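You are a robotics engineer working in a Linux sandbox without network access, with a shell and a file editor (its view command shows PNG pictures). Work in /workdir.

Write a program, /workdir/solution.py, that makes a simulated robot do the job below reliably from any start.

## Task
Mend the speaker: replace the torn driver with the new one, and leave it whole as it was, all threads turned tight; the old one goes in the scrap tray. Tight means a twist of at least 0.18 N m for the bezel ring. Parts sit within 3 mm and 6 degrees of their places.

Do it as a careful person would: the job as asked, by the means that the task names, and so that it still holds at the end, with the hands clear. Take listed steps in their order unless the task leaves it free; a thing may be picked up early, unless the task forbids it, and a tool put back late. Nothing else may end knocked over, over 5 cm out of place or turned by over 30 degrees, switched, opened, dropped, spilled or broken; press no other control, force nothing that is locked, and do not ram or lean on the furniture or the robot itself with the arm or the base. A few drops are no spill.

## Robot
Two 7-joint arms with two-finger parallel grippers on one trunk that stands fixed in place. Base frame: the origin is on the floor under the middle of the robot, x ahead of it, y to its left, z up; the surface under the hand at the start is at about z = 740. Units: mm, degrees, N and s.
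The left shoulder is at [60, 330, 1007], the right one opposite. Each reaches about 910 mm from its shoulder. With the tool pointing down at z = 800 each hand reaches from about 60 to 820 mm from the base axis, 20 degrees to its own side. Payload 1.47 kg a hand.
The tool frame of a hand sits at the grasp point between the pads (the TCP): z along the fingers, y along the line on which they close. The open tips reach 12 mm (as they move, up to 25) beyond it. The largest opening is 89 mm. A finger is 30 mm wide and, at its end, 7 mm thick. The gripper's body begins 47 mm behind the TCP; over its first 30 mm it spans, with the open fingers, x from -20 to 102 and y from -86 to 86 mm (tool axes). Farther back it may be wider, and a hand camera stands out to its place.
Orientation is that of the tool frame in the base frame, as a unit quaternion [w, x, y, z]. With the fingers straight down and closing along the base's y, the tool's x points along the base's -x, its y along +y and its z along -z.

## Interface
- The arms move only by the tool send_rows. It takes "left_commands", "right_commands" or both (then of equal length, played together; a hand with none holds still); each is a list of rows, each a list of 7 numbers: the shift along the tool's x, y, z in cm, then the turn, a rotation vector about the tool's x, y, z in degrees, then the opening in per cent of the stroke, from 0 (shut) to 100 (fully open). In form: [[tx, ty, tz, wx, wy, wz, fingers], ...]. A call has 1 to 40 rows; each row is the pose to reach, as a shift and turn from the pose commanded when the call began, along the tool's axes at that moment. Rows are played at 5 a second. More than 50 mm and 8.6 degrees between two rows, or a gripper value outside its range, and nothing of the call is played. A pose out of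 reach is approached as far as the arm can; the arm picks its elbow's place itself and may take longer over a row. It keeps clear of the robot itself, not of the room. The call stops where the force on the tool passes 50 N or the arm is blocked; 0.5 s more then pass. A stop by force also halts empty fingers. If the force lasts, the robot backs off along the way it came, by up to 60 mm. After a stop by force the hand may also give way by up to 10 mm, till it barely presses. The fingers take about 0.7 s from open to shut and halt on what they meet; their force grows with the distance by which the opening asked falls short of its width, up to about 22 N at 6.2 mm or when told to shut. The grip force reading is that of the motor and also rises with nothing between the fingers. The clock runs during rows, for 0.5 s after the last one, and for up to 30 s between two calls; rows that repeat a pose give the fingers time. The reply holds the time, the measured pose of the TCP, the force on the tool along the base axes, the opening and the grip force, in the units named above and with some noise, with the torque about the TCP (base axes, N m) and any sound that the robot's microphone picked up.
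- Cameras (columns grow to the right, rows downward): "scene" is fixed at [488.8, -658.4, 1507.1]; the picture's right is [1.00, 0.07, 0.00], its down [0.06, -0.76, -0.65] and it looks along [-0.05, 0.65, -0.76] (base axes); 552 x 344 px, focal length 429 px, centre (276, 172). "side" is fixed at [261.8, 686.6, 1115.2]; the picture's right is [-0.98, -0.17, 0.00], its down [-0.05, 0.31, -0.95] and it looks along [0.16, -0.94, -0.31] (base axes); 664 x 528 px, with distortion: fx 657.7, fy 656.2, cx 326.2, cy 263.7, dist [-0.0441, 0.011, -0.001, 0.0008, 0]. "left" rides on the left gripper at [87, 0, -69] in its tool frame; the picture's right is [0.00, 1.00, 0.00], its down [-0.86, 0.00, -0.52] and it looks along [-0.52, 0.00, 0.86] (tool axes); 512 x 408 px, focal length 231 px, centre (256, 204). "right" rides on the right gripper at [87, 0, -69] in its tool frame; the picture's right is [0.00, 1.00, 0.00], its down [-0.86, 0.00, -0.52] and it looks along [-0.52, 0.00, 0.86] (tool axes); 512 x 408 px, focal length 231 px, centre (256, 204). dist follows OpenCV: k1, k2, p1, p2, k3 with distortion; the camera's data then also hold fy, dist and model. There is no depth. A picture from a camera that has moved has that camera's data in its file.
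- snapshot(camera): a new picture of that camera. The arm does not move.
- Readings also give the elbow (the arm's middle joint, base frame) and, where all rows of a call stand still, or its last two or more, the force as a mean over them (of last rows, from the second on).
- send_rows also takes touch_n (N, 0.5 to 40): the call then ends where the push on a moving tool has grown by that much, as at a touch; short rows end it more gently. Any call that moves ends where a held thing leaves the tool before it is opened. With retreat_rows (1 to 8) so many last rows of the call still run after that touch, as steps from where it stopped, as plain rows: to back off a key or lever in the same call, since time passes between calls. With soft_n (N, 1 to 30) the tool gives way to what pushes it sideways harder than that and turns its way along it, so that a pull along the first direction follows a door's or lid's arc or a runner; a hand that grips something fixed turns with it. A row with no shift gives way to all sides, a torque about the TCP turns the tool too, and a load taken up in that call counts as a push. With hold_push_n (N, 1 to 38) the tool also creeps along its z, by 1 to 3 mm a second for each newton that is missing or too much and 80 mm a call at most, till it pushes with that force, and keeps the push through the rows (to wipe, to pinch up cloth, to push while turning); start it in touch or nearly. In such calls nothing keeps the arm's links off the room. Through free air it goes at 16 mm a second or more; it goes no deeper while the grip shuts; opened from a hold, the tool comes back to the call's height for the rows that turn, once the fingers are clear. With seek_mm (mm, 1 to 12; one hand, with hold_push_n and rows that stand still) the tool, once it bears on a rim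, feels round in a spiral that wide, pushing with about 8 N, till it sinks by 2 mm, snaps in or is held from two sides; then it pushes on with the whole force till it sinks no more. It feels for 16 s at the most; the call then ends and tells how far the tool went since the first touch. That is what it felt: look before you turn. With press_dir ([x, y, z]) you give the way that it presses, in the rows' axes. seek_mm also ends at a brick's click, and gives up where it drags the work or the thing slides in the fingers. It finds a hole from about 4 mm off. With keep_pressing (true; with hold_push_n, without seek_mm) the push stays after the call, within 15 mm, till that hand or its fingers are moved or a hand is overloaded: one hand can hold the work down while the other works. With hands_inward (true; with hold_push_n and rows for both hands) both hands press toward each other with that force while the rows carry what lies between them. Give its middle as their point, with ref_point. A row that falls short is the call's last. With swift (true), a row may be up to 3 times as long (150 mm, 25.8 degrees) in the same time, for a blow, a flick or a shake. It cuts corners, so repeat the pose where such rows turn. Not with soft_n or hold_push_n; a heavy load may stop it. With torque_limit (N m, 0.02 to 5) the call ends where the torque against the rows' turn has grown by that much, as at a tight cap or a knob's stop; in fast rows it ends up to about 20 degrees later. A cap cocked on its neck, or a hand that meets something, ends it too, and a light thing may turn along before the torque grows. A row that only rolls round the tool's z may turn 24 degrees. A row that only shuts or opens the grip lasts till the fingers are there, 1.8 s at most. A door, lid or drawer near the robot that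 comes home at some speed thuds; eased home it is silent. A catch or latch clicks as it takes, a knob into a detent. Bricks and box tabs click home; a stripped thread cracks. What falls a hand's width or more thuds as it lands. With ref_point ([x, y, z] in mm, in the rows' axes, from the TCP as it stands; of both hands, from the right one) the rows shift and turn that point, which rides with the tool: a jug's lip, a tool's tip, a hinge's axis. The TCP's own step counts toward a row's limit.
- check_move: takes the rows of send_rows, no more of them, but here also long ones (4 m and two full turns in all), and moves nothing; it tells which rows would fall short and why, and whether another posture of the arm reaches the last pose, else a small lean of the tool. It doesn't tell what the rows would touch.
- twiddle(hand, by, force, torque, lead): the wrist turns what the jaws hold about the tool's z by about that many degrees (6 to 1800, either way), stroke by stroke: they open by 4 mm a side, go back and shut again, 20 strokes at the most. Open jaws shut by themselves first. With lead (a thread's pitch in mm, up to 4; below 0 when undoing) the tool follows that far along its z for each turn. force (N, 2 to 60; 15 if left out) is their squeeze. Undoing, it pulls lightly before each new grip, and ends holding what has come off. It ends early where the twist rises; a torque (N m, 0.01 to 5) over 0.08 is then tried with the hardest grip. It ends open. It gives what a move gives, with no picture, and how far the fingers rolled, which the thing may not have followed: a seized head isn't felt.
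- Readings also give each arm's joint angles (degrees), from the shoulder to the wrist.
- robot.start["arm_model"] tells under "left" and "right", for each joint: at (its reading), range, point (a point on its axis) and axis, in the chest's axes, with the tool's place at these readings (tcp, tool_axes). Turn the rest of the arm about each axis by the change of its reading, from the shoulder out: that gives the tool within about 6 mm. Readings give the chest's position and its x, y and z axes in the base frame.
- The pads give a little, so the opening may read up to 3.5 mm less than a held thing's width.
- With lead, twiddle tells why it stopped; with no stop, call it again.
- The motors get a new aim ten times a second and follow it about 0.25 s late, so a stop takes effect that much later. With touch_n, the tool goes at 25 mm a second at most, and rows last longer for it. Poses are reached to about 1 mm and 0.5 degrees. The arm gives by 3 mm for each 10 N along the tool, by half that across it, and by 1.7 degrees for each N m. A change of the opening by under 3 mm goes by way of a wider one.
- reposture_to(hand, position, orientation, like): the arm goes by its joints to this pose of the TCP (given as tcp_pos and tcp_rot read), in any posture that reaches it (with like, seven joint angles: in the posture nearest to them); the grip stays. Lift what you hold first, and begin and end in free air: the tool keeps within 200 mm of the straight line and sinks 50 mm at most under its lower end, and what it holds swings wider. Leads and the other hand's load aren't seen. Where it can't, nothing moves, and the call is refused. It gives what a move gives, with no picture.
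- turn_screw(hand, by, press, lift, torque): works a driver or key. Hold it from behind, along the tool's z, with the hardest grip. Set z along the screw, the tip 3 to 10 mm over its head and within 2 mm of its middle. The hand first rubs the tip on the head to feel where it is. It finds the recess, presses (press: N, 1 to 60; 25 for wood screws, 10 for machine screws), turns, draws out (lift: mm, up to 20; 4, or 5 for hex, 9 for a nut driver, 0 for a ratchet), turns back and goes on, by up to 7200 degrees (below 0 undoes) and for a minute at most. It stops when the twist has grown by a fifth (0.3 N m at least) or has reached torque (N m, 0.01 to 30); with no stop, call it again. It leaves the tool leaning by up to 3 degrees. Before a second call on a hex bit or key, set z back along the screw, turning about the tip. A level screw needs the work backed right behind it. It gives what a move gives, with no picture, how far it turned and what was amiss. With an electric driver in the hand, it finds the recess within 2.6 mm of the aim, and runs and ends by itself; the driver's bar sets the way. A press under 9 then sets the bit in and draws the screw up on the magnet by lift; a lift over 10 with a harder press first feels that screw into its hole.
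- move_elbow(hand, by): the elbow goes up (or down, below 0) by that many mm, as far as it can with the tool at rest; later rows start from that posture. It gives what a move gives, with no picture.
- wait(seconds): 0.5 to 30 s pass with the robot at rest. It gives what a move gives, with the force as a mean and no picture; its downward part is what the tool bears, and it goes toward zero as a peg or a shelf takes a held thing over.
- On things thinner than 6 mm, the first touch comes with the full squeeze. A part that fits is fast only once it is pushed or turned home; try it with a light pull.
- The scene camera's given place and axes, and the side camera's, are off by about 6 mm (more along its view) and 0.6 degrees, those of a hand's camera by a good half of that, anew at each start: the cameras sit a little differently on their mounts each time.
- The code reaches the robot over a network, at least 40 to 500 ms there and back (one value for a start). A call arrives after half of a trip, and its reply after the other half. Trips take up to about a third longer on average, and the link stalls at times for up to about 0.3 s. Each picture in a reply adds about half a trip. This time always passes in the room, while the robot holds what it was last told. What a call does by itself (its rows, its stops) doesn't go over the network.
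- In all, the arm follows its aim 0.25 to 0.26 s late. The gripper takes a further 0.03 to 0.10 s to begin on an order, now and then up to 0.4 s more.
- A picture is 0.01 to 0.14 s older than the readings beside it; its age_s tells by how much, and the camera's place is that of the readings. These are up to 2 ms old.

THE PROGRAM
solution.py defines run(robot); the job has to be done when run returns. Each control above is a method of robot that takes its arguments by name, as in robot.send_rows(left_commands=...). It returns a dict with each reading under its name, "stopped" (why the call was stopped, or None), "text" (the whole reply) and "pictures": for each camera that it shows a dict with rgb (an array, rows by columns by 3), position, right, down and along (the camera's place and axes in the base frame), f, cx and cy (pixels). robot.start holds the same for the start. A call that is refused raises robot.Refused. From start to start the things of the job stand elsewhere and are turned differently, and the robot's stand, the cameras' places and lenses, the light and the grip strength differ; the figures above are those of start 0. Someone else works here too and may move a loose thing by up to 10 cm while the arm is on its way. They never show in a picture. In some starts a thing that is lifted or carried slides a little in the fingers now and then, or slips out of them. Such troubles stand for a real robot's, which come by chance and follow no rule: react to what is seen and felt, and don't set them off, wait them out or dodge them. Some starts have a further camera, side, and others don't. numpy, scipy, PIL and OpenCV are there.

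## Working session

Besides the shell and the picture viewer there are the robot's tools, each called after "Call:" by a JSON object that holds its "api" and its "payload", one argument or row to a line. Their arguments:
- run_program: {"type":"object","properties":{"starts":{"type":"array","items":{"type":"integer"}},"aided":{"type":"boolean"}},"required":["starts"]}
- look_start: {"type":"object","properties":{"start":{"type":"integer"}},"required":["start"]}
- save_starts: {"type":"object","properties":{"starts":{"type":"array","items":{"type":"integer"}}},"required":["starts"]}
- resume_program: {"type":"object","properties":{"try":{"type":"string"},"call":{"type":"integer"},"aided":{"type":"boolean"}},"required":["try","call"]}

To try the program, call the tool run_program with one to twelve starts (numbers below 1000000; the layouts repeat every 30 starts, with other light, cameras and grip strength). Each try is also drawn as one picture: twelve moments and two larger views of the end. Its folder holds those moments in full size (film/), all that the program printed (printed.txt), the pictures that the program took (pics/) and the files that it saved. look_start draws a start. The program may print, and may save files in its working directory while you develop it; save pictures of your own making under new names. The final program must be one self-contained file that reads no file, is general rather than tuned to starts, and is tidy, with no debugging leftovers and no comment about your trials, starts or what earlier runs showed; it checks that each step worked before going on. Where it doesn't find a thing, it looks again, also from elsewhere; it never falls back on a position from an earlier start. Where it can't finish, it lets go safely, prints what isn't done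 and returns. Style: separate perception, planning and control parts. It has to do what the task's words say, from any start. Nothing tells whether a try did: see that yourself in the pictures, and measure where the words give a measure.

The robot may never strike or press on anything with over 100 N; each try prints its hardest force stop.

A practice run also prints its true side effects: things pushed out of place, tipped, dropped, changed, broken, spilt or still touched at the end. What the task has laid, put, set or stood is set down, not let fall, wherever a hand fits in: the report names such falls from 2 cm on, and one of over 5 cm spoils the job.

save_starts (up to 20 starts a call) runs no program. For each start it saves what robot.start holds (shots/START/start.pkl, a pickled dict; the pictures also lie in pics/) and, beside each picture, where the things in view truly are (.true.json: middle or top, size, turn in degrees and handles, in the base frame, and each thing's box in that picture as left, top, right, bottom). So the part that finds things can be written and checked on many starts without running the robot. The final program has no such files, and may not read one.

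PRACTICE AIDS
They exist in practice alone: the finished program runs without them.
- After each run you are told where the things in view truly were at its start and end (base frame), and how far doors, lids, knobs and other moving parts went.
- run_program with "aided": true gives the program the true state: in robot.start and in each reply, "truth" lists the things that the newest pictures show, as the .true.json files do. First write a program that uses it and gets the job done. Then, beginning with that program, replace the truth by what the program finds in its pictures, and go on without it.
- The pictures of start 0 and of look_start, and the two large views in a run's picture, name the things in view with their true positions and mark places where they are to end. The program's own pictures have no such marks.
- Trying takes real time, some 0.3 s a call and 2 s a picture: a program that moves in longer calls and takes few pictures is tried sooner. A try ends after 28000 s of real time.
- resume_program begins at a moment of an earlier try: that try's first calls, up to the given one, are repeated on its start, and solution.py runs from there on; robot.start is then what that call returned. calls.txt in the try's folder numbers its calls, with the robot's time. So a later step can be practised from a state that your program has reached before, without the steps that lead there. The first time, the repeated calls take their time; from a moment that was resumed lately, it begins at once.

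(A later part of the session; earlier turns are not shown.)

```bash
cd /workdir && sed -n 1,520p solution.py
```

```text
"""Mend the can speaker: swap its torn driver for the new one.

The program has four parts:
  models      the shapes of the parts, of the holder and of the gripper;
  perception  finds things in the pictures of the hand cameras;
  planning    chooses hands, grips, free places and paths;
  control     moves the arms, and runs the job with a check after each step.

Units are mm, degrees, N and N m; positions are in the robot's base frame.
"""
import contextlib
import functools
import itertools
from dataclasses import dataclass, field

import cv2
import numpy as np
from scipy import ndimage
from scipy.optimize import least_squares
from scipy.spatial.transform import Rotation

UP = np.array([0.0, 0.0, 1.0])


class Trouble(Exception):
    """The job cannot go on."""


class Setback(Exception):
    """A step went wrong in a way that another attempt may put right."""


class Shortfall(Setback):
    """An arm did not get to the pose that it was sent to."""


def unit(vector):
    vector = np.asarray(vector, float)
    return vector / max(np.linalg.norm(vector), 1e-9)


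def at(xy, z):
    return np.array([xy[0], xy[1], z], float)


def apart(a, b):
    """Horizontal distance between two points."""
    return float(np.hypot(a[0] - b[0], a[1] - b[1]))


def heading_vector(heading):
    return np.array([np.cos(np.radians(heading)), np.sin(np.radians(heading)), 0.0])


def turn(rotvec):
    return Rotation.from_rotvec(rotvec, degrees=True).as_matrix()


def rotvec_of(matrix):
    return Rotation.from_matrix(matrix).as_rotvec(degrees=True)


def angle_between(a, b):
    return float(np.degrees(np.arccos(np.clip(unit(a) @ unit(b), -1.0, 1.0))))


def turn_onto(a, b):
    """The least turn that takes the first direction onto the second."""
    return turn(unit(np.cross(a, b)) * angle_between(a, b))


def tool_axes(yaw=0.0, pitch=0.0):
    """Tool orientation. At (0, 0) the fingers point down, close along y and the
    camera is on the robot's side; a positive pitch raises the camera's side."""
    return turn([0, 0, yaw]) @ np.diag([-1.0, 1.0, -1.0]) @ turn([0, pitch, 0])


def heading_of(vector):
    return float(np.degrees(np.arctan2(vector[1], vector[0])))


def yaw_of(axes):
    return float(np.degrees(np.arctan2(-axes[0, 1], axes[1, 1])))


@dataclass
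class Frame:
    """A rigid pose: an origin and three axes as columns."""
    origin: np.ndarray
    axes: np.ndarray

    @classmethod
    def along(cls, origin, axis):
        """A frame whose z is `axis`, for things that are round about it."""
        z = unit(axis)
        x = unit(np.cross([0.0, 1.0, 0.0] if abs(z[1]) < 0.9 else [1.0, 0.0, 0.0], z))
        return cls(np.asarray(origin, float), np.column_stack([x, np.cross(z, x), z]))

    @property
    def axis(self):
        return self.axes[:, 2]

    @property
    def tilt(self):
        return angle_between(self.axis, UP)

    def to_world(self, points):
        return np.asarray(points) @ self.axes.T + self.origin

    def to_local(self, points):
        return (np.asarray(points) - self.origin) @ self.axes

    def __matmul__(self, other):
        return Frame(self.to_world(other.origin), self.axes @ other.axes)

    def inverse(self):
        return Frame(-self.origin @ self.axes, self.axes.T)

    def shifted(self, shift):
        return Frame(self.origin + shift, self.axes)

    def raised(self, height):
        return self.shifted(height * UP)

    def change_to(self, other):
        """The six numbers that nudge this frame onto the other."""
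        return np.concatenate([other.origin - self.origin, rotvec_of(other.axes @ self.axes.T)])

    def nudged(self, change):
        """Shift and turn about its own origin by six numbers in the parent's axes."""
        return Frame(self.origin + change[:3], turn(change[3:]) @ self.axes)


# =============================================================================
# Models
# =============================================================================

@dataclass(eq=False)
class Part:
    """A thing that is round about its z axis. Its frame sits in the middle of its
    top face; all figures are (radius, height) pairs in that frame."""
    name: str
    section: list               # outline of the solid
    edges: list                 # circles that show as edges
    paint: dict                 # for each shade, circles that have it
    steel: dict                 # circles of bare steel, by their normal's angle to the axis
    rests: tuple = (0.0,)       # tilts at which it can lie on a table
    pinch: float = 0.0          # the height at which the pads hold it
    bite: float = 0.0           # how far the finger tips reach past that, gripping from above
    solid: np.ndarray = field(init=False)

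    CELL = 0.25

    def __post_init__(self):
        outline = np.array(self.section, float)
        self.radius, self.height = outline[:, 0].max(), -outline[:, 1].min()
        cells = np.zeros((int(self.height / self.CELL) + 3, int(self.radius / self.CELL) + 3), np.uint8)
        cv2.fillPoly(cells, [np.int32(outline * [1, -1] / self.CELL + [0, 1])], 1)
        self.solid = cv2.erode(cells, np.ones((5, 5), np.uint8)).astype(bool)

    def contains(self, points):
        column = (np.hypot(points[..., 0], points[..., 1]) / self.CELL).astype(int)
        row = (1 - points[..., 2] / self.CELL).astype(int)
        return self.solid[row.clip(0, self.solid.shape[0] - 1), column.clip(0, self.solid.shape[1] - 1)]

    def crossed(self, points, eye, start=1.5):
        """Whether the line from each point toward the eye runs through the solid."""
        way = eye - points
        steps = np.arange(start, 2.2 * self.radius, 1.5)[:, None]
        return self.contains(points[..., None, :] + steps * way[..., None, :]).any(-1)

    @functools.cache
    def patches_in_sight(self, polar):
        """For each shade, the points that have it and show to an eye in the part's x-z plane,
        this many degrees off its axis, followed by their normals where they mirror."""
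        def patch(circles, normal=(0.0, 0.0), start=1.5):
            points = np.vstack([np.hstack([circle(*place, 16), circle(*normal, 16)]) for place in circles])
            return points[~self.crossed(points[:, :3], eye, start)]

        def direction(angle):
            return np.sin(np.radians(angle)), np.cos(np.radians(angle))

        eye = 200 * np.insert(direction(polar), 1, 0.0)
        halo = [(self.radius + 4, 1), (self.radius + 4, -0.3 * self.height)]
        return {**{shade: patch(circles) for shade, circles in self.paint.items()},
                "grey": np.vstack([patch(circles, direction(angle)) for angle, circles in self.steel.items()]),
                "ground": patch(halo, start=-2.2 * self.radius)}

    def underside(self, tilt):
        """How far its lowest point lies below the middle of its top face."""
        sine, cosine = np.sin(np.radians(tilt)), np.cos(np.radians(tilt))
        return max(r * sine - h * cosine for r, h in self.section)

    def middle(self, pose):
        return pose.origin - pose.axis * self.height / 2

    def flipped(self, pose):
        """The pose of the part turned over in its place."""
        return Frame.along(pose.origin - pose.axis * self.height, -pose.axis)

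    def outline(self, pose):
        """Points round the corners of its section."""
        return pose.to_world(np.vstack([circle(r, h, 20) for r, h in self.section if r > 10]))

    def resting(self, xy, floor, tilt=0.0, heading=0.0):
        """Its pose with its middle over xy, lying on a level surface."""
        axis = np.cos(np.radians(tilt)) * UP + np.sin(np.radians(tilt)) * heading_vector(heading)
        return Frame.along(at(xy + axis[:2] * self.height / 2, floor + self.underside(tilt)), axis)


def circle(radius, height, count):
    angles = 2 * np.pi * (np.arange(count) + 0.5) / count
    return np.column_stack([radius * np.cos(angles), radius * np.sin(angles), np.full(count, height)])


def driver_model(name, cone):
    return Part(
        name,
        section=[(0, -9), (6, -9), (17, -3), (20, -0.5), (24, 0), (24, -7), (21, -8), (13, -18),
                 (15, -19), (15, -28), (0, -28)],
        edges=[(17.35, -2.5), (23.8, -0.3), (23.95, -6.4), (14.6, -27.6)],
        paint={"black": [(20.5, 0.5), (24.3, -3.5), (15.3, -23), (2.5, -5)], cone: [(14, -4.5), (11, -6)]},
        steel={180: [(8, -28.3), (22.3, -7.8)]},
        rests=(0.0, 67.0, 180.0), pinch=-3.5, bite=3.2)


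NEW_DRIVER = driver_model("new driver", "pale")
TORN_DRIVER = driver_model("torn driver", "dull")
GRILLE = Part(
    "grille",
    section=[(0, 0), (24, 0), (24, -8), (22, -8), (22, -3), (0, -3)],
    edges=[(23.85, -0.5), (23.8, -7.6), (21.9, -8.0)],
    paint={},
    steel={0: [(21, 0.3), (14, 0.3), (6, 0.3)], 90: [(24.3, -2.5), (24.3, -5.5)],
           180: [(23, -8.3), (14, -3.3), (6, -3.3)]},
    rests=(0.0, 180.0), pinch=-4.0, bite=2.8)
RING = Part(
    "bezel ring",
    section=[(21, 0), (29.5, 0), (29.5, -30), (25, -30), (25, -3), (21, -3)],
    edges=[(29.2, 0.0), (21.5, -0.1), (29.1, -28.5), (25.1, -29.9)],
    paint={},
    steel={0: [(23.5, 0.3), (27, 0.3)], 90: [(29.8, -3), (29.8, -15), (29.8, -27)], 180: [(27.5, -30.3)]},
    rests=(0.0, 90.0, 180.0), pinch=-10.0, bite=13.0)
SPEAKER = Part(
    "speaker",
    section=[(0, -3), (21, -3), (21, 0), (29.5, 0), (29.5, -30), (32, -32), (32, -85), (0, -85)],
    edges=RING.edges[:2],
    paint={"teal": [(32.3, -36), (32.3, -48)]},
    steel={0: [(23.5, 0.3), (27, 0.3), (12, -2.7)]})

PARTS = (RING, GRILLE, NEW_DRIVER, TORN_DRIVER)

# Heights over the table.
NOMINAL_TABLE = 740.0
SPEAKER_TOP = 95.0
SEATS = {NEW_DRIVER: 84.0, TORN_DRIVER: 84.0, GRILLE: 92.0, RING: SPEAKER_TOP}   # of the parts' tops
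NECK_TOP = 76.0
RING_RISE = 6.0             # the ring's top lies this much higher at the start of its thread
THREAD_PITCH = 2.0

# Half length, half width and height of the holder's plate, its tabs and its jaws.
HOLDER_BLOCKS = [(63.0, 45.0, 10.0), (84.0, 12.0, 6.0), (53.0, 28.0, 40.0)]
TRAY_BLOCK = (65.0, 55.0, 25.0)
TRAY_FLOOR = 4.0
LEAFLET_HALF_WIDTH, LEAFLET_HEIGHT, LEAFLET_LEAN = 210.0, 265.0, 0.65   # lean: mm back per mm up


def rectangle(half_length, half_width, height, spacing=6.0):
    """Points along a level rectangle."""
    x = np.linspace(-half_length, half_length, int(2 * half_length / spacing) + 2)
    y = np.linspace(-half_width, half_width, int(2 * half_width / spacing) + 2)
    return np.array([(a, b, height) for a in x for b in y[[0, -1]]] + [(a, b, height) for a in x[[0, -1]] for b in y])


SHOULDER = np.array([60.0, 330.0, 1007.0])      # the left one
TOO_CLOSE = 275.0           # to a shoulder, for its arm to reach down to the table

# The gripper, in its tool frame. Boxes are pairs of a low and a high corner.
STROKE = 88.9
FINGER_HALF_WIDTH = 15.0
BODY_BOXES = np.array([((-22, -86, -77), (30, 86, -47)), ((0, -55, -100), (104, 55, -47)),
                       ((-45, -60, -300), (60, 60, -77))], float)


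def tip_reach(width):
    """How far the finger tips reach beyond the TCP at an opening."""
    return float(np.interp(width, [0, 35, 48, 53, 62, 76, 89], [24.5, 24.6, 23.3, 22.5, 20.7, 17.0, 12.5]))


def finger_boxes(width):
    """Boxes round the pads and the links behind them."""
    tip, inner = tip_reach(width), width / 2
    one_side = [((-FINGER_HALF_WIDTH, inner, tip - 12), (FINGER_HALF_WIDTH, inner + 8, tip)),
                ((-FINGER_HALF_WIDTH, inner, tip - 38), (FINGER_HALF_WIDTH, inner + 14, tip - 12)),
                ((-18, inner - 2, -47), (18, inner + 34, tip - 38))]
    other_side = [((a[0], -b[1], a[2]), (b[0], -a[1], b[2])) for a, b in one_side]
    return np.array(one_side + other_side, float)


def gripper_boxes(width):
    return np.vstack([finger_boxes(width), BODY_BOXES])


# =============================================================================
# Perception
# =============================================================================

def ramp(values, low, high):
    return np.clip((values - low) / (high - low), 0.0, 1.0)


def log_colours(rgb):
    """Log brightness and warmth (red against blue) of each pixel."""
    logs = np.log(cv2.GaussianBlur(rgb.astype(np.float32), (0, 0), 0.9) + 4.0)
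    return logs.mean(2), logs[..., 0] - logs[..., 2]


def table_warmth(rgb):
    """The warmth of the beige table, which fills much of a hand camera's picture."""
    light, warmth = log_colours(rgb)
    upper = slice(0, int(0.6 * rgb.shape[0]))
    bright = warmth[upper][light[upper] > np.median(light[upper]) - 0.3]
    counts, bins = np.histogram(bright, np.arange(-0.2, 0.8, 0.01))
    return float(bins[ndimage.gaussian_filter1d(counts.astype(float), 2.0).argmax()] + 0.005)


class View:
    """A picture of a hand camera, with its shades told apart against the table's."""

    def __init__(self, picture, tool, width, mount, warmth_of_table):
        self.tool, self.fingers = tool, finger_boxes(width + 1.0)
        axes = np.column_stack([picture["right"], picture["down"], picture["along"]])
        self.given = Frame(np.array(picture["position"], float), Rotation.from_matrix(axes).as_matrix())
        self.remount(mount)
        self.focal = np.array([picture["f"], picture.get("fy", picture["f"])])
        self.centre = np.array([picture["cx"], picture["cy"]]) - 0.5
        rgb = np.asarray(picture["rgb"]).astype(np.float32)
        if np.any(picture.get("dist", 0.0)):
            lens = np.array([[self.focal[0], 0, self.centre[0]], [0, self.focal[1], self.centre[1]], [0, 0, 1]])
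            rgb = cv2.undistort(rgb, lens, np.array(picture["dist"], float))
        self.size = np.array(rgb.shape[1::-1])
        self._sort_shades(rgb, warmth_of_table)

    def _sort_shades(self, rgb, warmth_of_table):
        light, warmth = log_colours(rgb)
        warmth = warmth - warmth_of_table
        beige = (np.abs(warmth) < 0.09) & (light > np.percentile(light, 90) - 1.0)
        usual = np.median(light[beige]) if beige.sum() > 500 else np.percentile(light, 75)
        share = cv2.blur(beige.astype(np.float32), (81, 81))
        nearby = (cv2.blur(np.float32(light * beige), (81, 81)) + 0.03 * usual) / (share + 0.03)
        light = light - nearby
        teal, yellow = ramp(-warmth, 0.65, 1.0), ramp(warmth, 0.35, 0.6)
        dark = ramp(-light, 0.85, 1.3)
        neutral = ramp(-warmth, 0.07, 0.19) * (1 - teal)
        warm = ramp(warmth, 0.2, 0.4)
        self.shades = {
            "teal": teal,
            "yellow": yellow * (1 - ramp(-light, 1.3, 1.8)),
            "black": ramp(-light, 0.65, 1.15) * (1 - teal),
            "grey": neutral * (1 - dark),
            "pale": neutral * ramp(light, -0.75, -0.35),
            "dull": ramp(-light, 0.3, 0.7) * ramp(warmth, -0.12, 0.05),
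            "plain": (1 - neutral) * (1 - dark) * (1 - teal) * (1 - warm),
            "ground": (1 - neutral) * (1 - dark * (1 - warm)) * (1 - teal),     # the table or the tray
        }
        tint = rgb[..., 0] - np.exp(warmth_of_table) * rgb[..., 2]
        self.contrast = np.float32(np.dstack([rgb.mean(2), 2.0 * tint]) / np.exp(nearby)[..., None])

    def remount(self, mount):
        """Correct the camera's given place by a shift and a turn in its own axes."""
        self.camera = self.given @ Frame(np.array(mount[:3]), turn(mount[3:]))

    def project(self, points):
        local = self.camera.to_local(points)
        return self.focal * local[..., :2] / np.maximum(local[..., 2:], 1.0) + self.centre

    def on_level(self, pixels, z):
        """Where the rays through these pixels meet a level plane."""
        flat = (np.asarray(pixels, float) - self.centre) / self.focal
        rays = np.concatenate([flat, np.ones_like(flat[..., :1])], -1) @ self.camera.axes.T
        return self.camera.origin + rays * (z - self.camera.origin[2]) / np.minimum(rays[..., 2:], -1e-3)

    def shows(self, points):
        """Whether points lie in the picture and not behind the hand's own gripper."""
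        pixels = self.project(points)
        inside = ((pixels > 3) & (pixels < self.size - 4)).all(-1) & (pixels[..., 1] < 0.87 * self.size[1])
        eye = self.tool.to_local(self.camera.origin)
        way = np.moveaxis(self.tool.to_local(points) - eye, -1, 0).reshape(3, -1)
        way[np.abs(way) < 1e-6] = 1e-6
        first, second = ((self.fingers[:, corner] - eye)[..., None] / way for corner in (0, 1))
        enter, leave = np.minimum(first, second).max(1), np.maximum(first, second).min(1)
        return inside & ~((enter < leave) & (enter < 1.0) & (leave > 0.0)).any(0).reshape(inside.shape)

    def pixel_numbers(self, points, shifts):
        """Indices into the flattened picture, for each point moved by each shift."""
        local, moves = np.float32(self.camera.to_local(points)), np.float32(shifts @ self.camera.axes)
        x, y, z = local.T[..., None] + moves.T[:, None]
        z = np.maximum(z, 1)
        column, row = (np.int32(v / z * float(f) + float(c + 0.5)).clip(0, n - 1)
                       for v, f, c, n in zip((x, y), self.focal, self.centre, self.size))
        return row * self.size[0] + column

    def shade(self, name, points):
        pixels = np.rint(self.project(points)).astype(int).clip(0, self.size - 1)
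        return self.shades[name][pixels[..., 1], pixels[..., 0]]

    def shade_where_seen(self, name, points):
        return np.where(self.shows(points), self.shade(name, points), np.nan)

    def contrast_at(self, pixels):
        flat = np.float32(pixels).reshape(-1, pixels.shape[-2], 2)
        values = cv2.remap(self.contrast, flat[..., 0], flat[..., 1], cv2.INTER_CUBIC,
                           borderMode=cv2.BORDER_REPLICATE)
        return values.reshape(*pixels.shape[:-1], 2)


def mirrors_table(normals, sight):
    """Where steel with these normals mirrors the table, and so doesn't look grey."""
    return normals.any(1) & (sight[2] - 2 * (normals @ sight) * normals[:, 2] < 0.1)


def shade_scores(part, views, pose, in_the_open=False, shifts=np.zeros((1, 3))):
    """How well the part's shades and, in the open, the ground round it match the
    pictures, from 0 to 1, for the pose moved by each of the shifts."""
    scores, weight = np.zeros(len(shifts)), 0.0
    for view in views:
        x, y, z = pose.to_local(view.camera.origin)
        facing = Frame(pose.origin, pose.axes @ turn(heading_of([x, y]) * UP))
        groups = part.patches_in_sight(3 * round(angle_between([x, y, z], UP) / 3))
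        patches = np.vstack(list(groups.values()))
        points, normals = facing.to_world(patches[:, :3]), patches[:, 3:] @ facing.axes.T
        names = np.repeat(np.arange(len(groups)), [len(group) for group in groups.values()])
        names[~view.shows(points) | mirrors_table(normals, unit(pose.origin - view.camera.origin))] = -1
        pixels = view.pixel_numbers(points, shifts)
        for number, shade in enumerate(groups):
            chosen = names == number
            if chosen.sum() >= 4 and (in_the_open or shade != "ground"):
                importance = min(1.0, chosen.sum() / 12) * (0.6 if shade == "ground" else 1.0)
                scores += importance * view.shades[shade].ravel()[pixels[chosen]].mean(0)
                weight += importance
    return scores / max(weight, 1.2)


@dataclass
class Marks:
    """Edges seen along short arcs of a part's circles in one view."""
    view: View
    points: np.ndarray      # the arcs' middles in the part's frame
    normals: np.ndarray     # across the edge, in the picture
    pixels: np.ndarray      # where the edge was seen
    weights: np.ndarray
    expected: int           # arcs that should be in sight

    def misses(self, pose):
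        return ((self.view.project(pose.to_world(self.points)) - self.pixels) * self.normals).sum(1)


def mark_edges(part, view, pose, reach):
    """Look for the part's edges within `reach` pixels of where the pose puts them."""
    arcs, per_arc, step = 24, 5, 0.5
    points = np.stack([circle(r, h, arcs * per_arc) for r, h in part.edges])
    pixels = view.project(pose.to_world(points))
    tangents = np.roll(pixels, -1, 1) - np.roll(pixels, 1, 1)
    normals = tangents[..., ::-1] * [1, -1] / (np.linalg.norm(tangents, axis=-1, keepdims=True) + 1e-9)
    points, pixels, normals = (a.reshape(-1, per_arc, a.shape[-1]) for a in (points, pixels, normals))
    seen = ~part.crossed(points[:, ::2], pose.to_local(view.camera.origin)).any(1)
    seen &= view.shows(pose.to_world(points[:, ::2])).all(1)
    points, pixels, normals = points[seen], pixels[seen], normals[seen]
    if not seen.any():
        return Marks(view, np.zeros((0, 3)), np.zeros((0, 2)), np.zeros((0, 2)), np.zeros(0), 0)
    offsets = np.arange(-reach - 2.0, reach + 2.01, step)
    profiles = view.contrast_at(pixels[:, :, None] + offsets[:, None] * normals[:, :, None]).mean(1)
    slopes = np.linalg.norm(ndimage.gaussian_filter1d(profiles, 1.2, axis=1, order=1, mode="nearest"), axis=2) / step
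    peaks = (slopes >= np.roll(slopes, 1, 1)) & (slopes >= np.roll(slopes, -1, 1)) & (np.abs(offsets) <= reach)
    best = (peaks * np.sqrt(slopes) * np.exp(-0.5 * (offsets / reach) ** 2)).argmax(1).clip(1, len(offsets) - 2)
    rows = np.arange(len(best))
    before, peak, after = slopes[rows, best - 1], slopes[rows, best], slopes[rows, best + 1]
    offset = offsets[best] + step * np.clip(0.5 * (after - before) / (2 * peak - before - after + 1e-9), -1, 1)
    weights = ramp(peak, 0.02, 0.09) * peaks[rows, best]
    middle = per_arc // 2
    return Marks(view, points[:, middle], normals[:, middle],
                 pixels[:, middle] + offset[:, None] * normals[:, middle], weights, len(best))


PIXEL_NOISE = 0.3


def robust(misses):
    """Residuals whose squares grow only slowly for outliers."""
    return np.sign(misses) * np.sqrt(4.0 * np.log1p((misses / PIXEL_NOISE) ** 2 / 4.0))


def edge_support(marks, pose):
    """The share of the arcs in sight that have an edge right where they should."""
    hits = sum((m.weights * (np.abs(m.misses(pose)) < 0.9)).sum() for m in marks)
    return float(hits / max(sum(m.expected for m in marks), 16 * len(marks)))


@dataclass
class Sighting:
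    pose: Frame
    edges: float
    shades: float

    @property
    def score(self):
        return self.edges + self.shades

    @property
    def sure(self):
        return self.edges > 0.45 and self.shades > 0.55 and self.score > 1.2


def fit_pose(part, views, guess, leeway, axes=np.eye(3), in_the_open=False):
    """Fit the part's circles to the edges in the views. `leeway` says how far the
    guess may be off along and about `axes`: three shifts, then three turns."""
    def moved(change):
        scaled = change * leeway
        return guess.nudged(np.concatenate([axes @ scaled[:3], axes @ scaled[3:]]))
```

Call:
{"api": "run_program", "payload": {
  "starts": [60,61,62,63,64,65,66,67,68,69,70,71]
}}

```text
start 60: the program ran to its end; ended at 532 s after 206 calls; force stops 0; side effects: none; picture: runs/026_start60/film.png
truly, at the start (base frame, mm): driver middle [566.0, -306.0, 754.0], turned -153.0 degrees; round grille middle [510.0, -60.0, 828.0], turned -90.0 degrees; bezel ring middle [510.0, -60.0, 820.0], turned -90.0 degrees; torn driver middle [510.0, -60.0, 810.0], turned -90.0 degrees; can scrap top [390.0, 68.0, 744.0], turned -90.0 degrees; scrap tray middle [390.0, 68.0, 752.0], turned -90.0 degrees; leaflet middle [728.0, -61.0, 873.0], turned -90.0 degrees
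truly, at the end (base frame, mm): driver middle [510.0, -60.0, 810.0], turned -154.0 degrees; round grille middle [509.0, -60.0, 828.0], turned -89.0 degrees; bezel ring middle [510.0, -60.0, 820.0], turned -118.0 degrees; torn driver middle [390.0, 68.0, 758.0], turned -90.0 degrees; can scrap top [390.0, 68.0, 744.0], turned -90.0 degrees; spider ring middle [420.0, -600.0, 746.0], turned -90.0 degrees; voice coil middle [410.0, -720.0, 769.0], turned -90.0 degrees; woofer cone middle [580.0, -650.0, 755.0], turned -90.0 degrees
The speaker is mended.

start 61: the program ran to its end; ended at 535 s after 296 calls; force stops 0; side effects: can grille is still touched; picture: runs/026_start61/film.png
truly, at the start (base frame, mm): driver middle [391.0, -256.0, 754.0], turned -47.0 degrees; round grille middle [460.0, -60.0, 828.0], turned -90.0 degrees; bezel ring middle [460.0, -60.0, 820.0], turned -90.0 degrees; torn driver middle [460.0, -60.0, 810.0], turned -90.0 degrees; can scrap top [347.0, 73.0, 744.0], turned -92.0 degrees; scrap tray middle [347.0, 73.0, 752.0], turned -92.0 degrees; leaflet middle [638.0, -132.0, 873.0], turned -83.0 degrees; spider ring middle [370.0, -600.0, 746.0], turned -90.0 degrees; woofer cone middle [530.0, -650.0, 755.0], turned -90.0 degrees
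truly, at the end (base frame, mm): driver middle [391.0, -256.0, 754.0], turned -47.0 degrees; round grille middle [110.0, -30.0, 144.0], turned 16.0 degrees; bezel ring middle [341.0, -161.0, 755.0], turned -95.0 degrees; torn driver middle [460.0, -60.0, 810.0], turned -90.0 degrees; can scrap top [347.0, 73.0, 744.0], turned -92.0 degrees; spider ring middle [370.0, -600.0, 746.0], turned -90.0 degrees; woofer cone middle [530.0, -650.0, 755.0], turned -90.0 degrees; voice coil middle [360.0, -720.0, 769.0], turned -90.0 degrees
Setback: the grille is not where it was.
Stopped: the grille is nowhere to be seen.
Not done: put the torn driver in the scrap tray; fit the new driver; put the grille back; screw the bezel ring on tight.

start 62: the program ran to its end; ended at 536 s after 228 calls; force stops 0; side effects: none; picture: runs/026_start62/film.png
truly, at the start (base frame, mm): driver middle [410.0, -220.0, 754.0], turned -54.0 degrees; round grille middle [460.0, -10.0, 828.0], turned -90.0 degrees; bezel ring middle [460.0, -10.0, 820.0], turned -90.0 degrees; torn driver middle [460.0, -10.0, 810.0], turned -90.0 degrees; can scrap top [486.0, 171.0, 744.0], turned -88.0 degrees; scrap tray middle [486.0, 171.0, 752.0], turned -88.0 degrees
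truly, at the end (base frame, mm): driver middle [460.0, -10.0, 810.0], turned -54.0 degrees; round grille middle [461.0, -10.0, 828.0], turned -90.0 degrees; bezel ring middle [460.0, -10.0, 820.0], turned -119.0 degrees; torn driver middle [488.0, 170.0, 758.0], turned -93.0 degrees; can scrap top [486.0, 171.0, 744.0], turned -88.0 degrees; spider ring middle [370.0, -550.0, 746.0], turned -90.0 degrees; woofer cone middle [530.0, -600.0, 755.0], turned -90.0 degrees; voice coil middle [360.0, -670.0, 769.0], turned -90.0 degrees; scrap tray middle [486.0, 171.0, 752.0], turned -88.0 degrees
The speaker is mended.

start 63: the program ran to its end; ended at 516 s after 232 calls; force stops 0; side effects: none; picture: runs/026_start63/film.png
truly, at the start (base frame, mm): driver middle [324.0, -27.0, 754.0], turned 122.0 degrees; round grille middle [410.0, 90.0, 828.0], turned -90.0 degrees; bezel ring middle [410.0, 90.0, 820.0], turned -90.0 degrees; torn driver middle [410.0, 90.0, 810.0], turned -90.0 degrees; can scrap top [306.0, 324.0, 744.0], turned -86.0 degrees; scrap tray middle [306.0, 324.0, 752.0], turned -86.0 degrees; leaflet middle [675.0, 178.0, 873.0], turned -84.0 degrees
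truly, at the end (base frame, mm): driver middle [410.0, 91.0, 810.0], turned 121.0 degrees; round grille middle [411.0, 90.0, 828.0], turned -82.0 degrees; bezel ring middle [410.0, 90.0, 820.0], turned 73.0 degrees; torn driver middle [306.0, 324.0, 758.0], turned -90.0 degrees; can scrap top [306.0, 324.0, 744.0], turned -86.0 degrees; woofer cone middle [480.0, -500.0, 755.0], turned -90.0 degrees; spider ring middle [320.0, -450.0, 746.0], turned -90.0 degrees; voice coil middle [310.0, -570.0, 769.0], turned -90.0 degrees; scrap tray middle [306.0, 324.0, 752.0], turned -86.0 degrees; woofer frame middle [417.0, -740.0, 782.0], turned -90.0 degrees
The speaker is mended.

start 64: the program ran to its end; ended at 513 s after 211 calls; force stops 0; side effects: none; picture: runs/026_start64/film.png
truly, at the start (base frame, mm): driver middle [514.0, -113.0, 754.0], turned 143.0 degrees; round grille middle [460.0, 40.0, 828.0], turned -90.0 degrees; bezel ring middle [460.0, 40.0, 820.0], turned -90.0 degrees; torn driver middle [460.0, 40.0, 810.0], turned -90.0 degrees; can scrap top [466.0, 280.0, 744.0], turned -86.0 degrees; scrap tray middle [466.0, 280.0, 752.0], turned -86.0 degrees; leaflet middle [736.0, -25.0, 873.0], turned -84.0 degrees
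truly, at the end (base frame, mm): driver middle [460.0, 40.0, 810.0], turned 143.0 degrees; round grille middle [460.0, 40.0, 828.0], turned -90.0 degrees; bezel ring middle [460.0, 40.0, 820.0], turned -108.0 degrees; torn driver middle [466.0, 280.0, 758.0], turned -90.0 degrees; can scrap top [466.0, 280.0, 744.0], turned -86.0 degrees; spider ring middle [370.0, -500.0, 746.0], turned -90.0 degrees; voice coil middle [360.0, -620.0, 769.0], turned -90.0 degrees; woofer cone middle [530.0, -550.0, 755.0], turned -90.0 degrees; scrap tray middle [466.0, 280.0, 752.0], turned -86.0 degrees
The speaker is mended.

start 65: the program ran to its end; ended at 633 s after 280 calls; force stops 0; side effects: none; picture: runs/026_start65/film.png
truly, at the start (base frame, mm): driver middle [423.0, -263.0, 754.0], turned -140.0 degrees; round grille middle [410.0, 40.0, 828.0], turned -90.0 degrees; bezel ring middle [410.0, 40.0, 820.0], turned -90.0 degrees; torn driver middle [410.0, 40.0, 810.0], turned -90.0 degrees; can scrap top [349.0, 270.0, 744.0], turned -99.0 degrees; scrap tray middle [349.0, 270.0, 752.0], turned -99.0 degrees; leaflet middle [711.0, -25.0, 873.0], turned -102.0 degrees
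truly, at the end (base frame, mm): driver middle [411.0, 40.0, 810.0], turned -97.0 degrees; round grille middle [410.0, 40.0, 828.0], turned -88.0 degrees; bezel ring middle [410.0, 40.0, 820.0], turned -116.0 degrees; torn driver middle [348.0, 271.0, 758.0], turned -90.0 degrees; can scrap top [349.0, 270.0, 744.0], turned -99.0 degrees; spider ring middle [320.0, -500.0, 746.0], turned -90.0 degrees; woofer cone middle [480.0, -550.0, 755.0], turned -90.0 degrees; scrap tray middle [349.0, 270.0, 752.0], turned -99.0 degrees; voice coil middle [310.0, -620.0, 769.0], turned -90.0 degrees
Setback: the new driver slipped out of the fingers.
The speaker is mended.

start 66: the program ran to its end; ended at 508 s after 233 calls; force stops 0; side effects: none; picture: runs/026_start66/film.png
truly, at the start (base frame, mm): driver middle [467.0, -173.0, 754.0], turned -88.0 degrees; round grille middle [410.0, -60.0, 828.0], turned -90.0 degrees; bezel ring middle [410.0, -60.0, 820.0], turned -90.0 degrees; torn driver middle [410.0, -60.0, 810.0], turned -90.0 degrees; can scrap top [439.0, 151.0, 744.0], turned -51.0 degrees; scrap tray middle [439.0, 151.0, 752.0], turned -51.0 degrees; leaflet middle [691.0, -97.0, 873.0], turned -94.0 degrees
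truly, at the end (base frame, mm): driver middle [409.0, -60.0, 810.0], turned -88.0 degrees; round grille middle [409.0, -59.0, 828.0], turned -89.0 degrees; bezel ring middle [410.0, -60.0, 820.0], turned -118.0 degrees; torn driver middle [439.0, 151.0, 758.0], turned -90.0 degrees; can scrap top [439.0, 151.0, 744.0], turned -51.0 degrees; spider ring middle [320.0, -600.0, 746.0], turned -90.0 degrees; woofer cone middle [480.0, -650.0, 755.0], turned -90.0 degrees; voice coil middle [310.0, -720.0, 769.0], turned -90.0 degrees; scrap tray middle [439.0, 151.0, 752.0], turned -51.0 degrees
The speaker is mended.

start 67: the program ran to its end; ended at 408 s after 278 calls; force stops 0; side effects: none; picture: runs/026_start67/film.png
truly, at the start (base frame, mm): driver middle [492.0, 123.0, 754.0], turned -105.0 degrees; round grille middle [410.0, 90.0, 828.0], turned -90.0 degrees; bezel ring middle [410.0, 90.0, 820.0], turned -90.0 degrees; torn driver middle [410.0, 90.0, 810.0], turned -90.0 degrees; can scrap top [348.0, 299.0, 744.0], turned -90.0 degrees; scrap tray middle [348.0, 299.0, 752.0], turned -90.0 degrees; leaflet middle [696.0, 62.0, 873.0], turned -73.0 degrees
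truly, at the end (base frame, mm): driver middle [492.0, 123.0, 754.0], turned -105.0 degrees; round grille middle [410.0, 90.0, 828.0], turned -90.0 degrees; bezel ring middle [410.0, 90.0, 820.0], turned -90.0 degrees; torn driver middle [410.0, 90.0, 810.0], turned -90.0 degrees; can scrap top [348.0, 299.0, 744.0], turned -90.0 degrees; woofer cone middle [480.0, -500.0, 755.0], turned -90.0 degrees; spider ring middle [320.0, -450.0, 746.0], turned -90.0 degrees; voice coil middle [310.0, -570.0, 769.0], turned -90.0 degrees; scrap tray middle [348.0, 299.0, 752.0], turned -90.0 degrees; woofer frame middle [416.0, -740.0, 782.0], turned -90.0 degrees
Setback: the bezel ring is not where it was.
Stopped: the bezel ring is nowhere to be seen.
Not done: put the torn driver in the scrap tray; fit the new driver; screw the bezel ring on tight.

start 68: the program ran to its end; ended at 517 s after 219 calls; force stops 0; side effects: none; picture: runs/026_start68/film.png
truly, at the start (base frame, mm): driver middle [558.0, -193.0, 754.0], turned -9.0 degrees; round grille middle [510.0, -60.0, 828.0], turned -90.0 degrees; bezel ring middle [510.0, -60.0, 820.0], turned -90.0 degrees; torn driver middle [510.0, -60.0, 810.0], turned -90.0 degrees; can scrap top [381.0, 135.0, 744.0], turned -74.0 degrees; scrap tray middle [381.0, 135.0, 752.0], turned -74.0 degrees
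truly, at the end (base frame, mm): driver middle [510.0, -60.0, 810.0], turned -9.0 degrees; round grille middle [509.0, -60.0, 828.0], turned -90.0 degrees; bezel ring middle [510.0, -60.0, 820.0], turned -121.0 degrees; torn driver middle [382.0, 134.0, 758.0], turned -90.0 degrees; can scrap top [381.0, 135.0, 744.0], turned -74.0 degrees; spider ring middle [420.0, -600.0, 746.0], turned -90.0 degrees; voice coil middle [410.0, -720.0, 769.0], turned -90.0 degrees; woofer cone middle [580.0, -650.0, 755.0], turned -90.0 degrees; scrap tray middle [381.0, 135.0, 752.0], turned -74.0 degrees
The speaker is mended.

start 69: the program ran to its end; ended at 627 s after 252 calls; force stops 0; side effects: none; picture: runs/026_start69/film.png
truly, at the start (base frame, mm): driver middle [516.0, -220.0, 754.0], turned 77.0 degrees; round grille middle [460.0, -60.0, 828.0], turned -90.0 degrees; bezel ring middle [460.0, -60.0, 820.0], turned -90.0 degrees; torn driver middle [460.0, -60.0, 810.0], turned -90.0 degrees; can scrap top [389.0, 151.0, 744.0], turned -93.0 degrees; scrap tray middle [389.0, 151.0, 752.0], turned -93.0 degrees; leaflet middle [747.0, -30.0, 873.0], turned -80.0 degrees
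truly, at the end (base frame, mm): driver middle [460.0, -59.0, 810.0], turned 77.0 degrees; round grille middle [460.0, -59.0, 828.0], turned -90.0 degrees; bezel ring middle [460.0, -60.0, 820.0], turned -116.0 degrees; torn driver middle [389.0, 150.0, 758.0], turned -90.0 degrees; can scrap top [389.0, 151.0, 744.0], turned -93.0 degrees; spider ring middle [370.0, -600.0, 746.0], turned -90.0 degrees; woofer cone middle [530.0, -650.0, 755.0], turned -90.0 degrees; voice coil middle [360.0, -720.0, 769.0], turned -90.0 degrees; scrap tray middle [389.0, 151.0, 752.0], turned -93.0 degrees
The speaker is mended.

start 70: the program ran to its end; ended at 554 s after 217 calls; force stops 0; side effects: none; picture: runs/026_start70/film.png
truly, at the start (base frame, mm): driver middle [532.0, -152.0, 754.0], turned 116.0 degrees; round grille middle [460.0, -10.0, 828.0], turned -90.0 degrees; bezel ring middle [460.0, -10.0, 820.0], turned -90.0 degrees; torn driver middle [460.0, -10.0, 810.0], turned -90.0 degrees; can scrap top [405.0, 230.0, 744.0], turned -126.0 degrees; scrap tray middle [405.0, 230.0, 752.0], turned -126.0 degrees; leaflet middle [733.0, -68.0, 873.0], turned -81.0 degrees
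truly, at the end (base frame, mm): driver middle [460.0, -9.0, 810.0], turned 116.0 degrees; round grille middle [459.0, -10.0, 828.0], turned -91.0 degrees; bezel ring middle [460.0, -10.0, 820.0], turned -116.0 degrees; torn driver middle [407.0, 231.0, 758.0], turned -91.0 degrees; can scrap top [405.0, 230.0, 744.0], turned -126.0 degrees; spider ring middle [370.0, -550.0, 746.0], turned -90.0 degrees; woofer cone middle [530.0, -600.0, 755.0], turned -90.0 degrees; scrap tray middle [405.0, 230.0, 752.0], turned -126.0 degrees; voice coil middle [360.0, -670.0, 769.0], turned -90.0 degrees
The speaker is mended.

start 71: the program ran to its end; ended at 526 s after 247 calls; force stops 0; side effects: none; picture: runs/026_start71/film.png
truly, at the start (base frame, mm): driver middle [489.0, -261.0, 754.0], turned 56.0 degrees; round grille middle [410.0, -60.0, 828.0], turned -90.0 degrees; bezel ring middle [410.0, -60.0, 820.0], turned -90.0 degrees; torn driver middle [410.0, -60.0, 810.0], turned -90.0 degrees; can scrap top [446.0, 194.0, 744.0], turned -70.0 degrees; scrap tray middle [446.0, 194.0, 752.0], turned -70.0 degrees; leaflet middle [691.0, -128.0, 873.0], turned -91.0 degrees
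truly, at the end (base frame, mm): driver middle [410.0, -60.0, 810.0], turned 57.0 degrees; round grille middle [410.0, -60.0, 828.0], turned -94.0 degrees; bezel ring middle [410.0, -60.0, 820.0], turned -117.0 degrees; torn driver middle [445.0, 194.0, 758.0], turned -90.0 degrees; can scrap top [446.0, 194.0, 744.0], turned -70.0 degrees; spider ring middle [320.0, -600.0, 746.0], turned -90.0 degrees; woofer cone middle [480.0, -650.0, 755.0], turned -90.0 degrees; scrap tray middle [446.0, 194.0, 752.0], turned -70.0 degrees; voice coil middle [310.0, -720.0, 769.0], turned -90.0 degrees
Setback: the grille is not where it was.
The speaker is mended.
```

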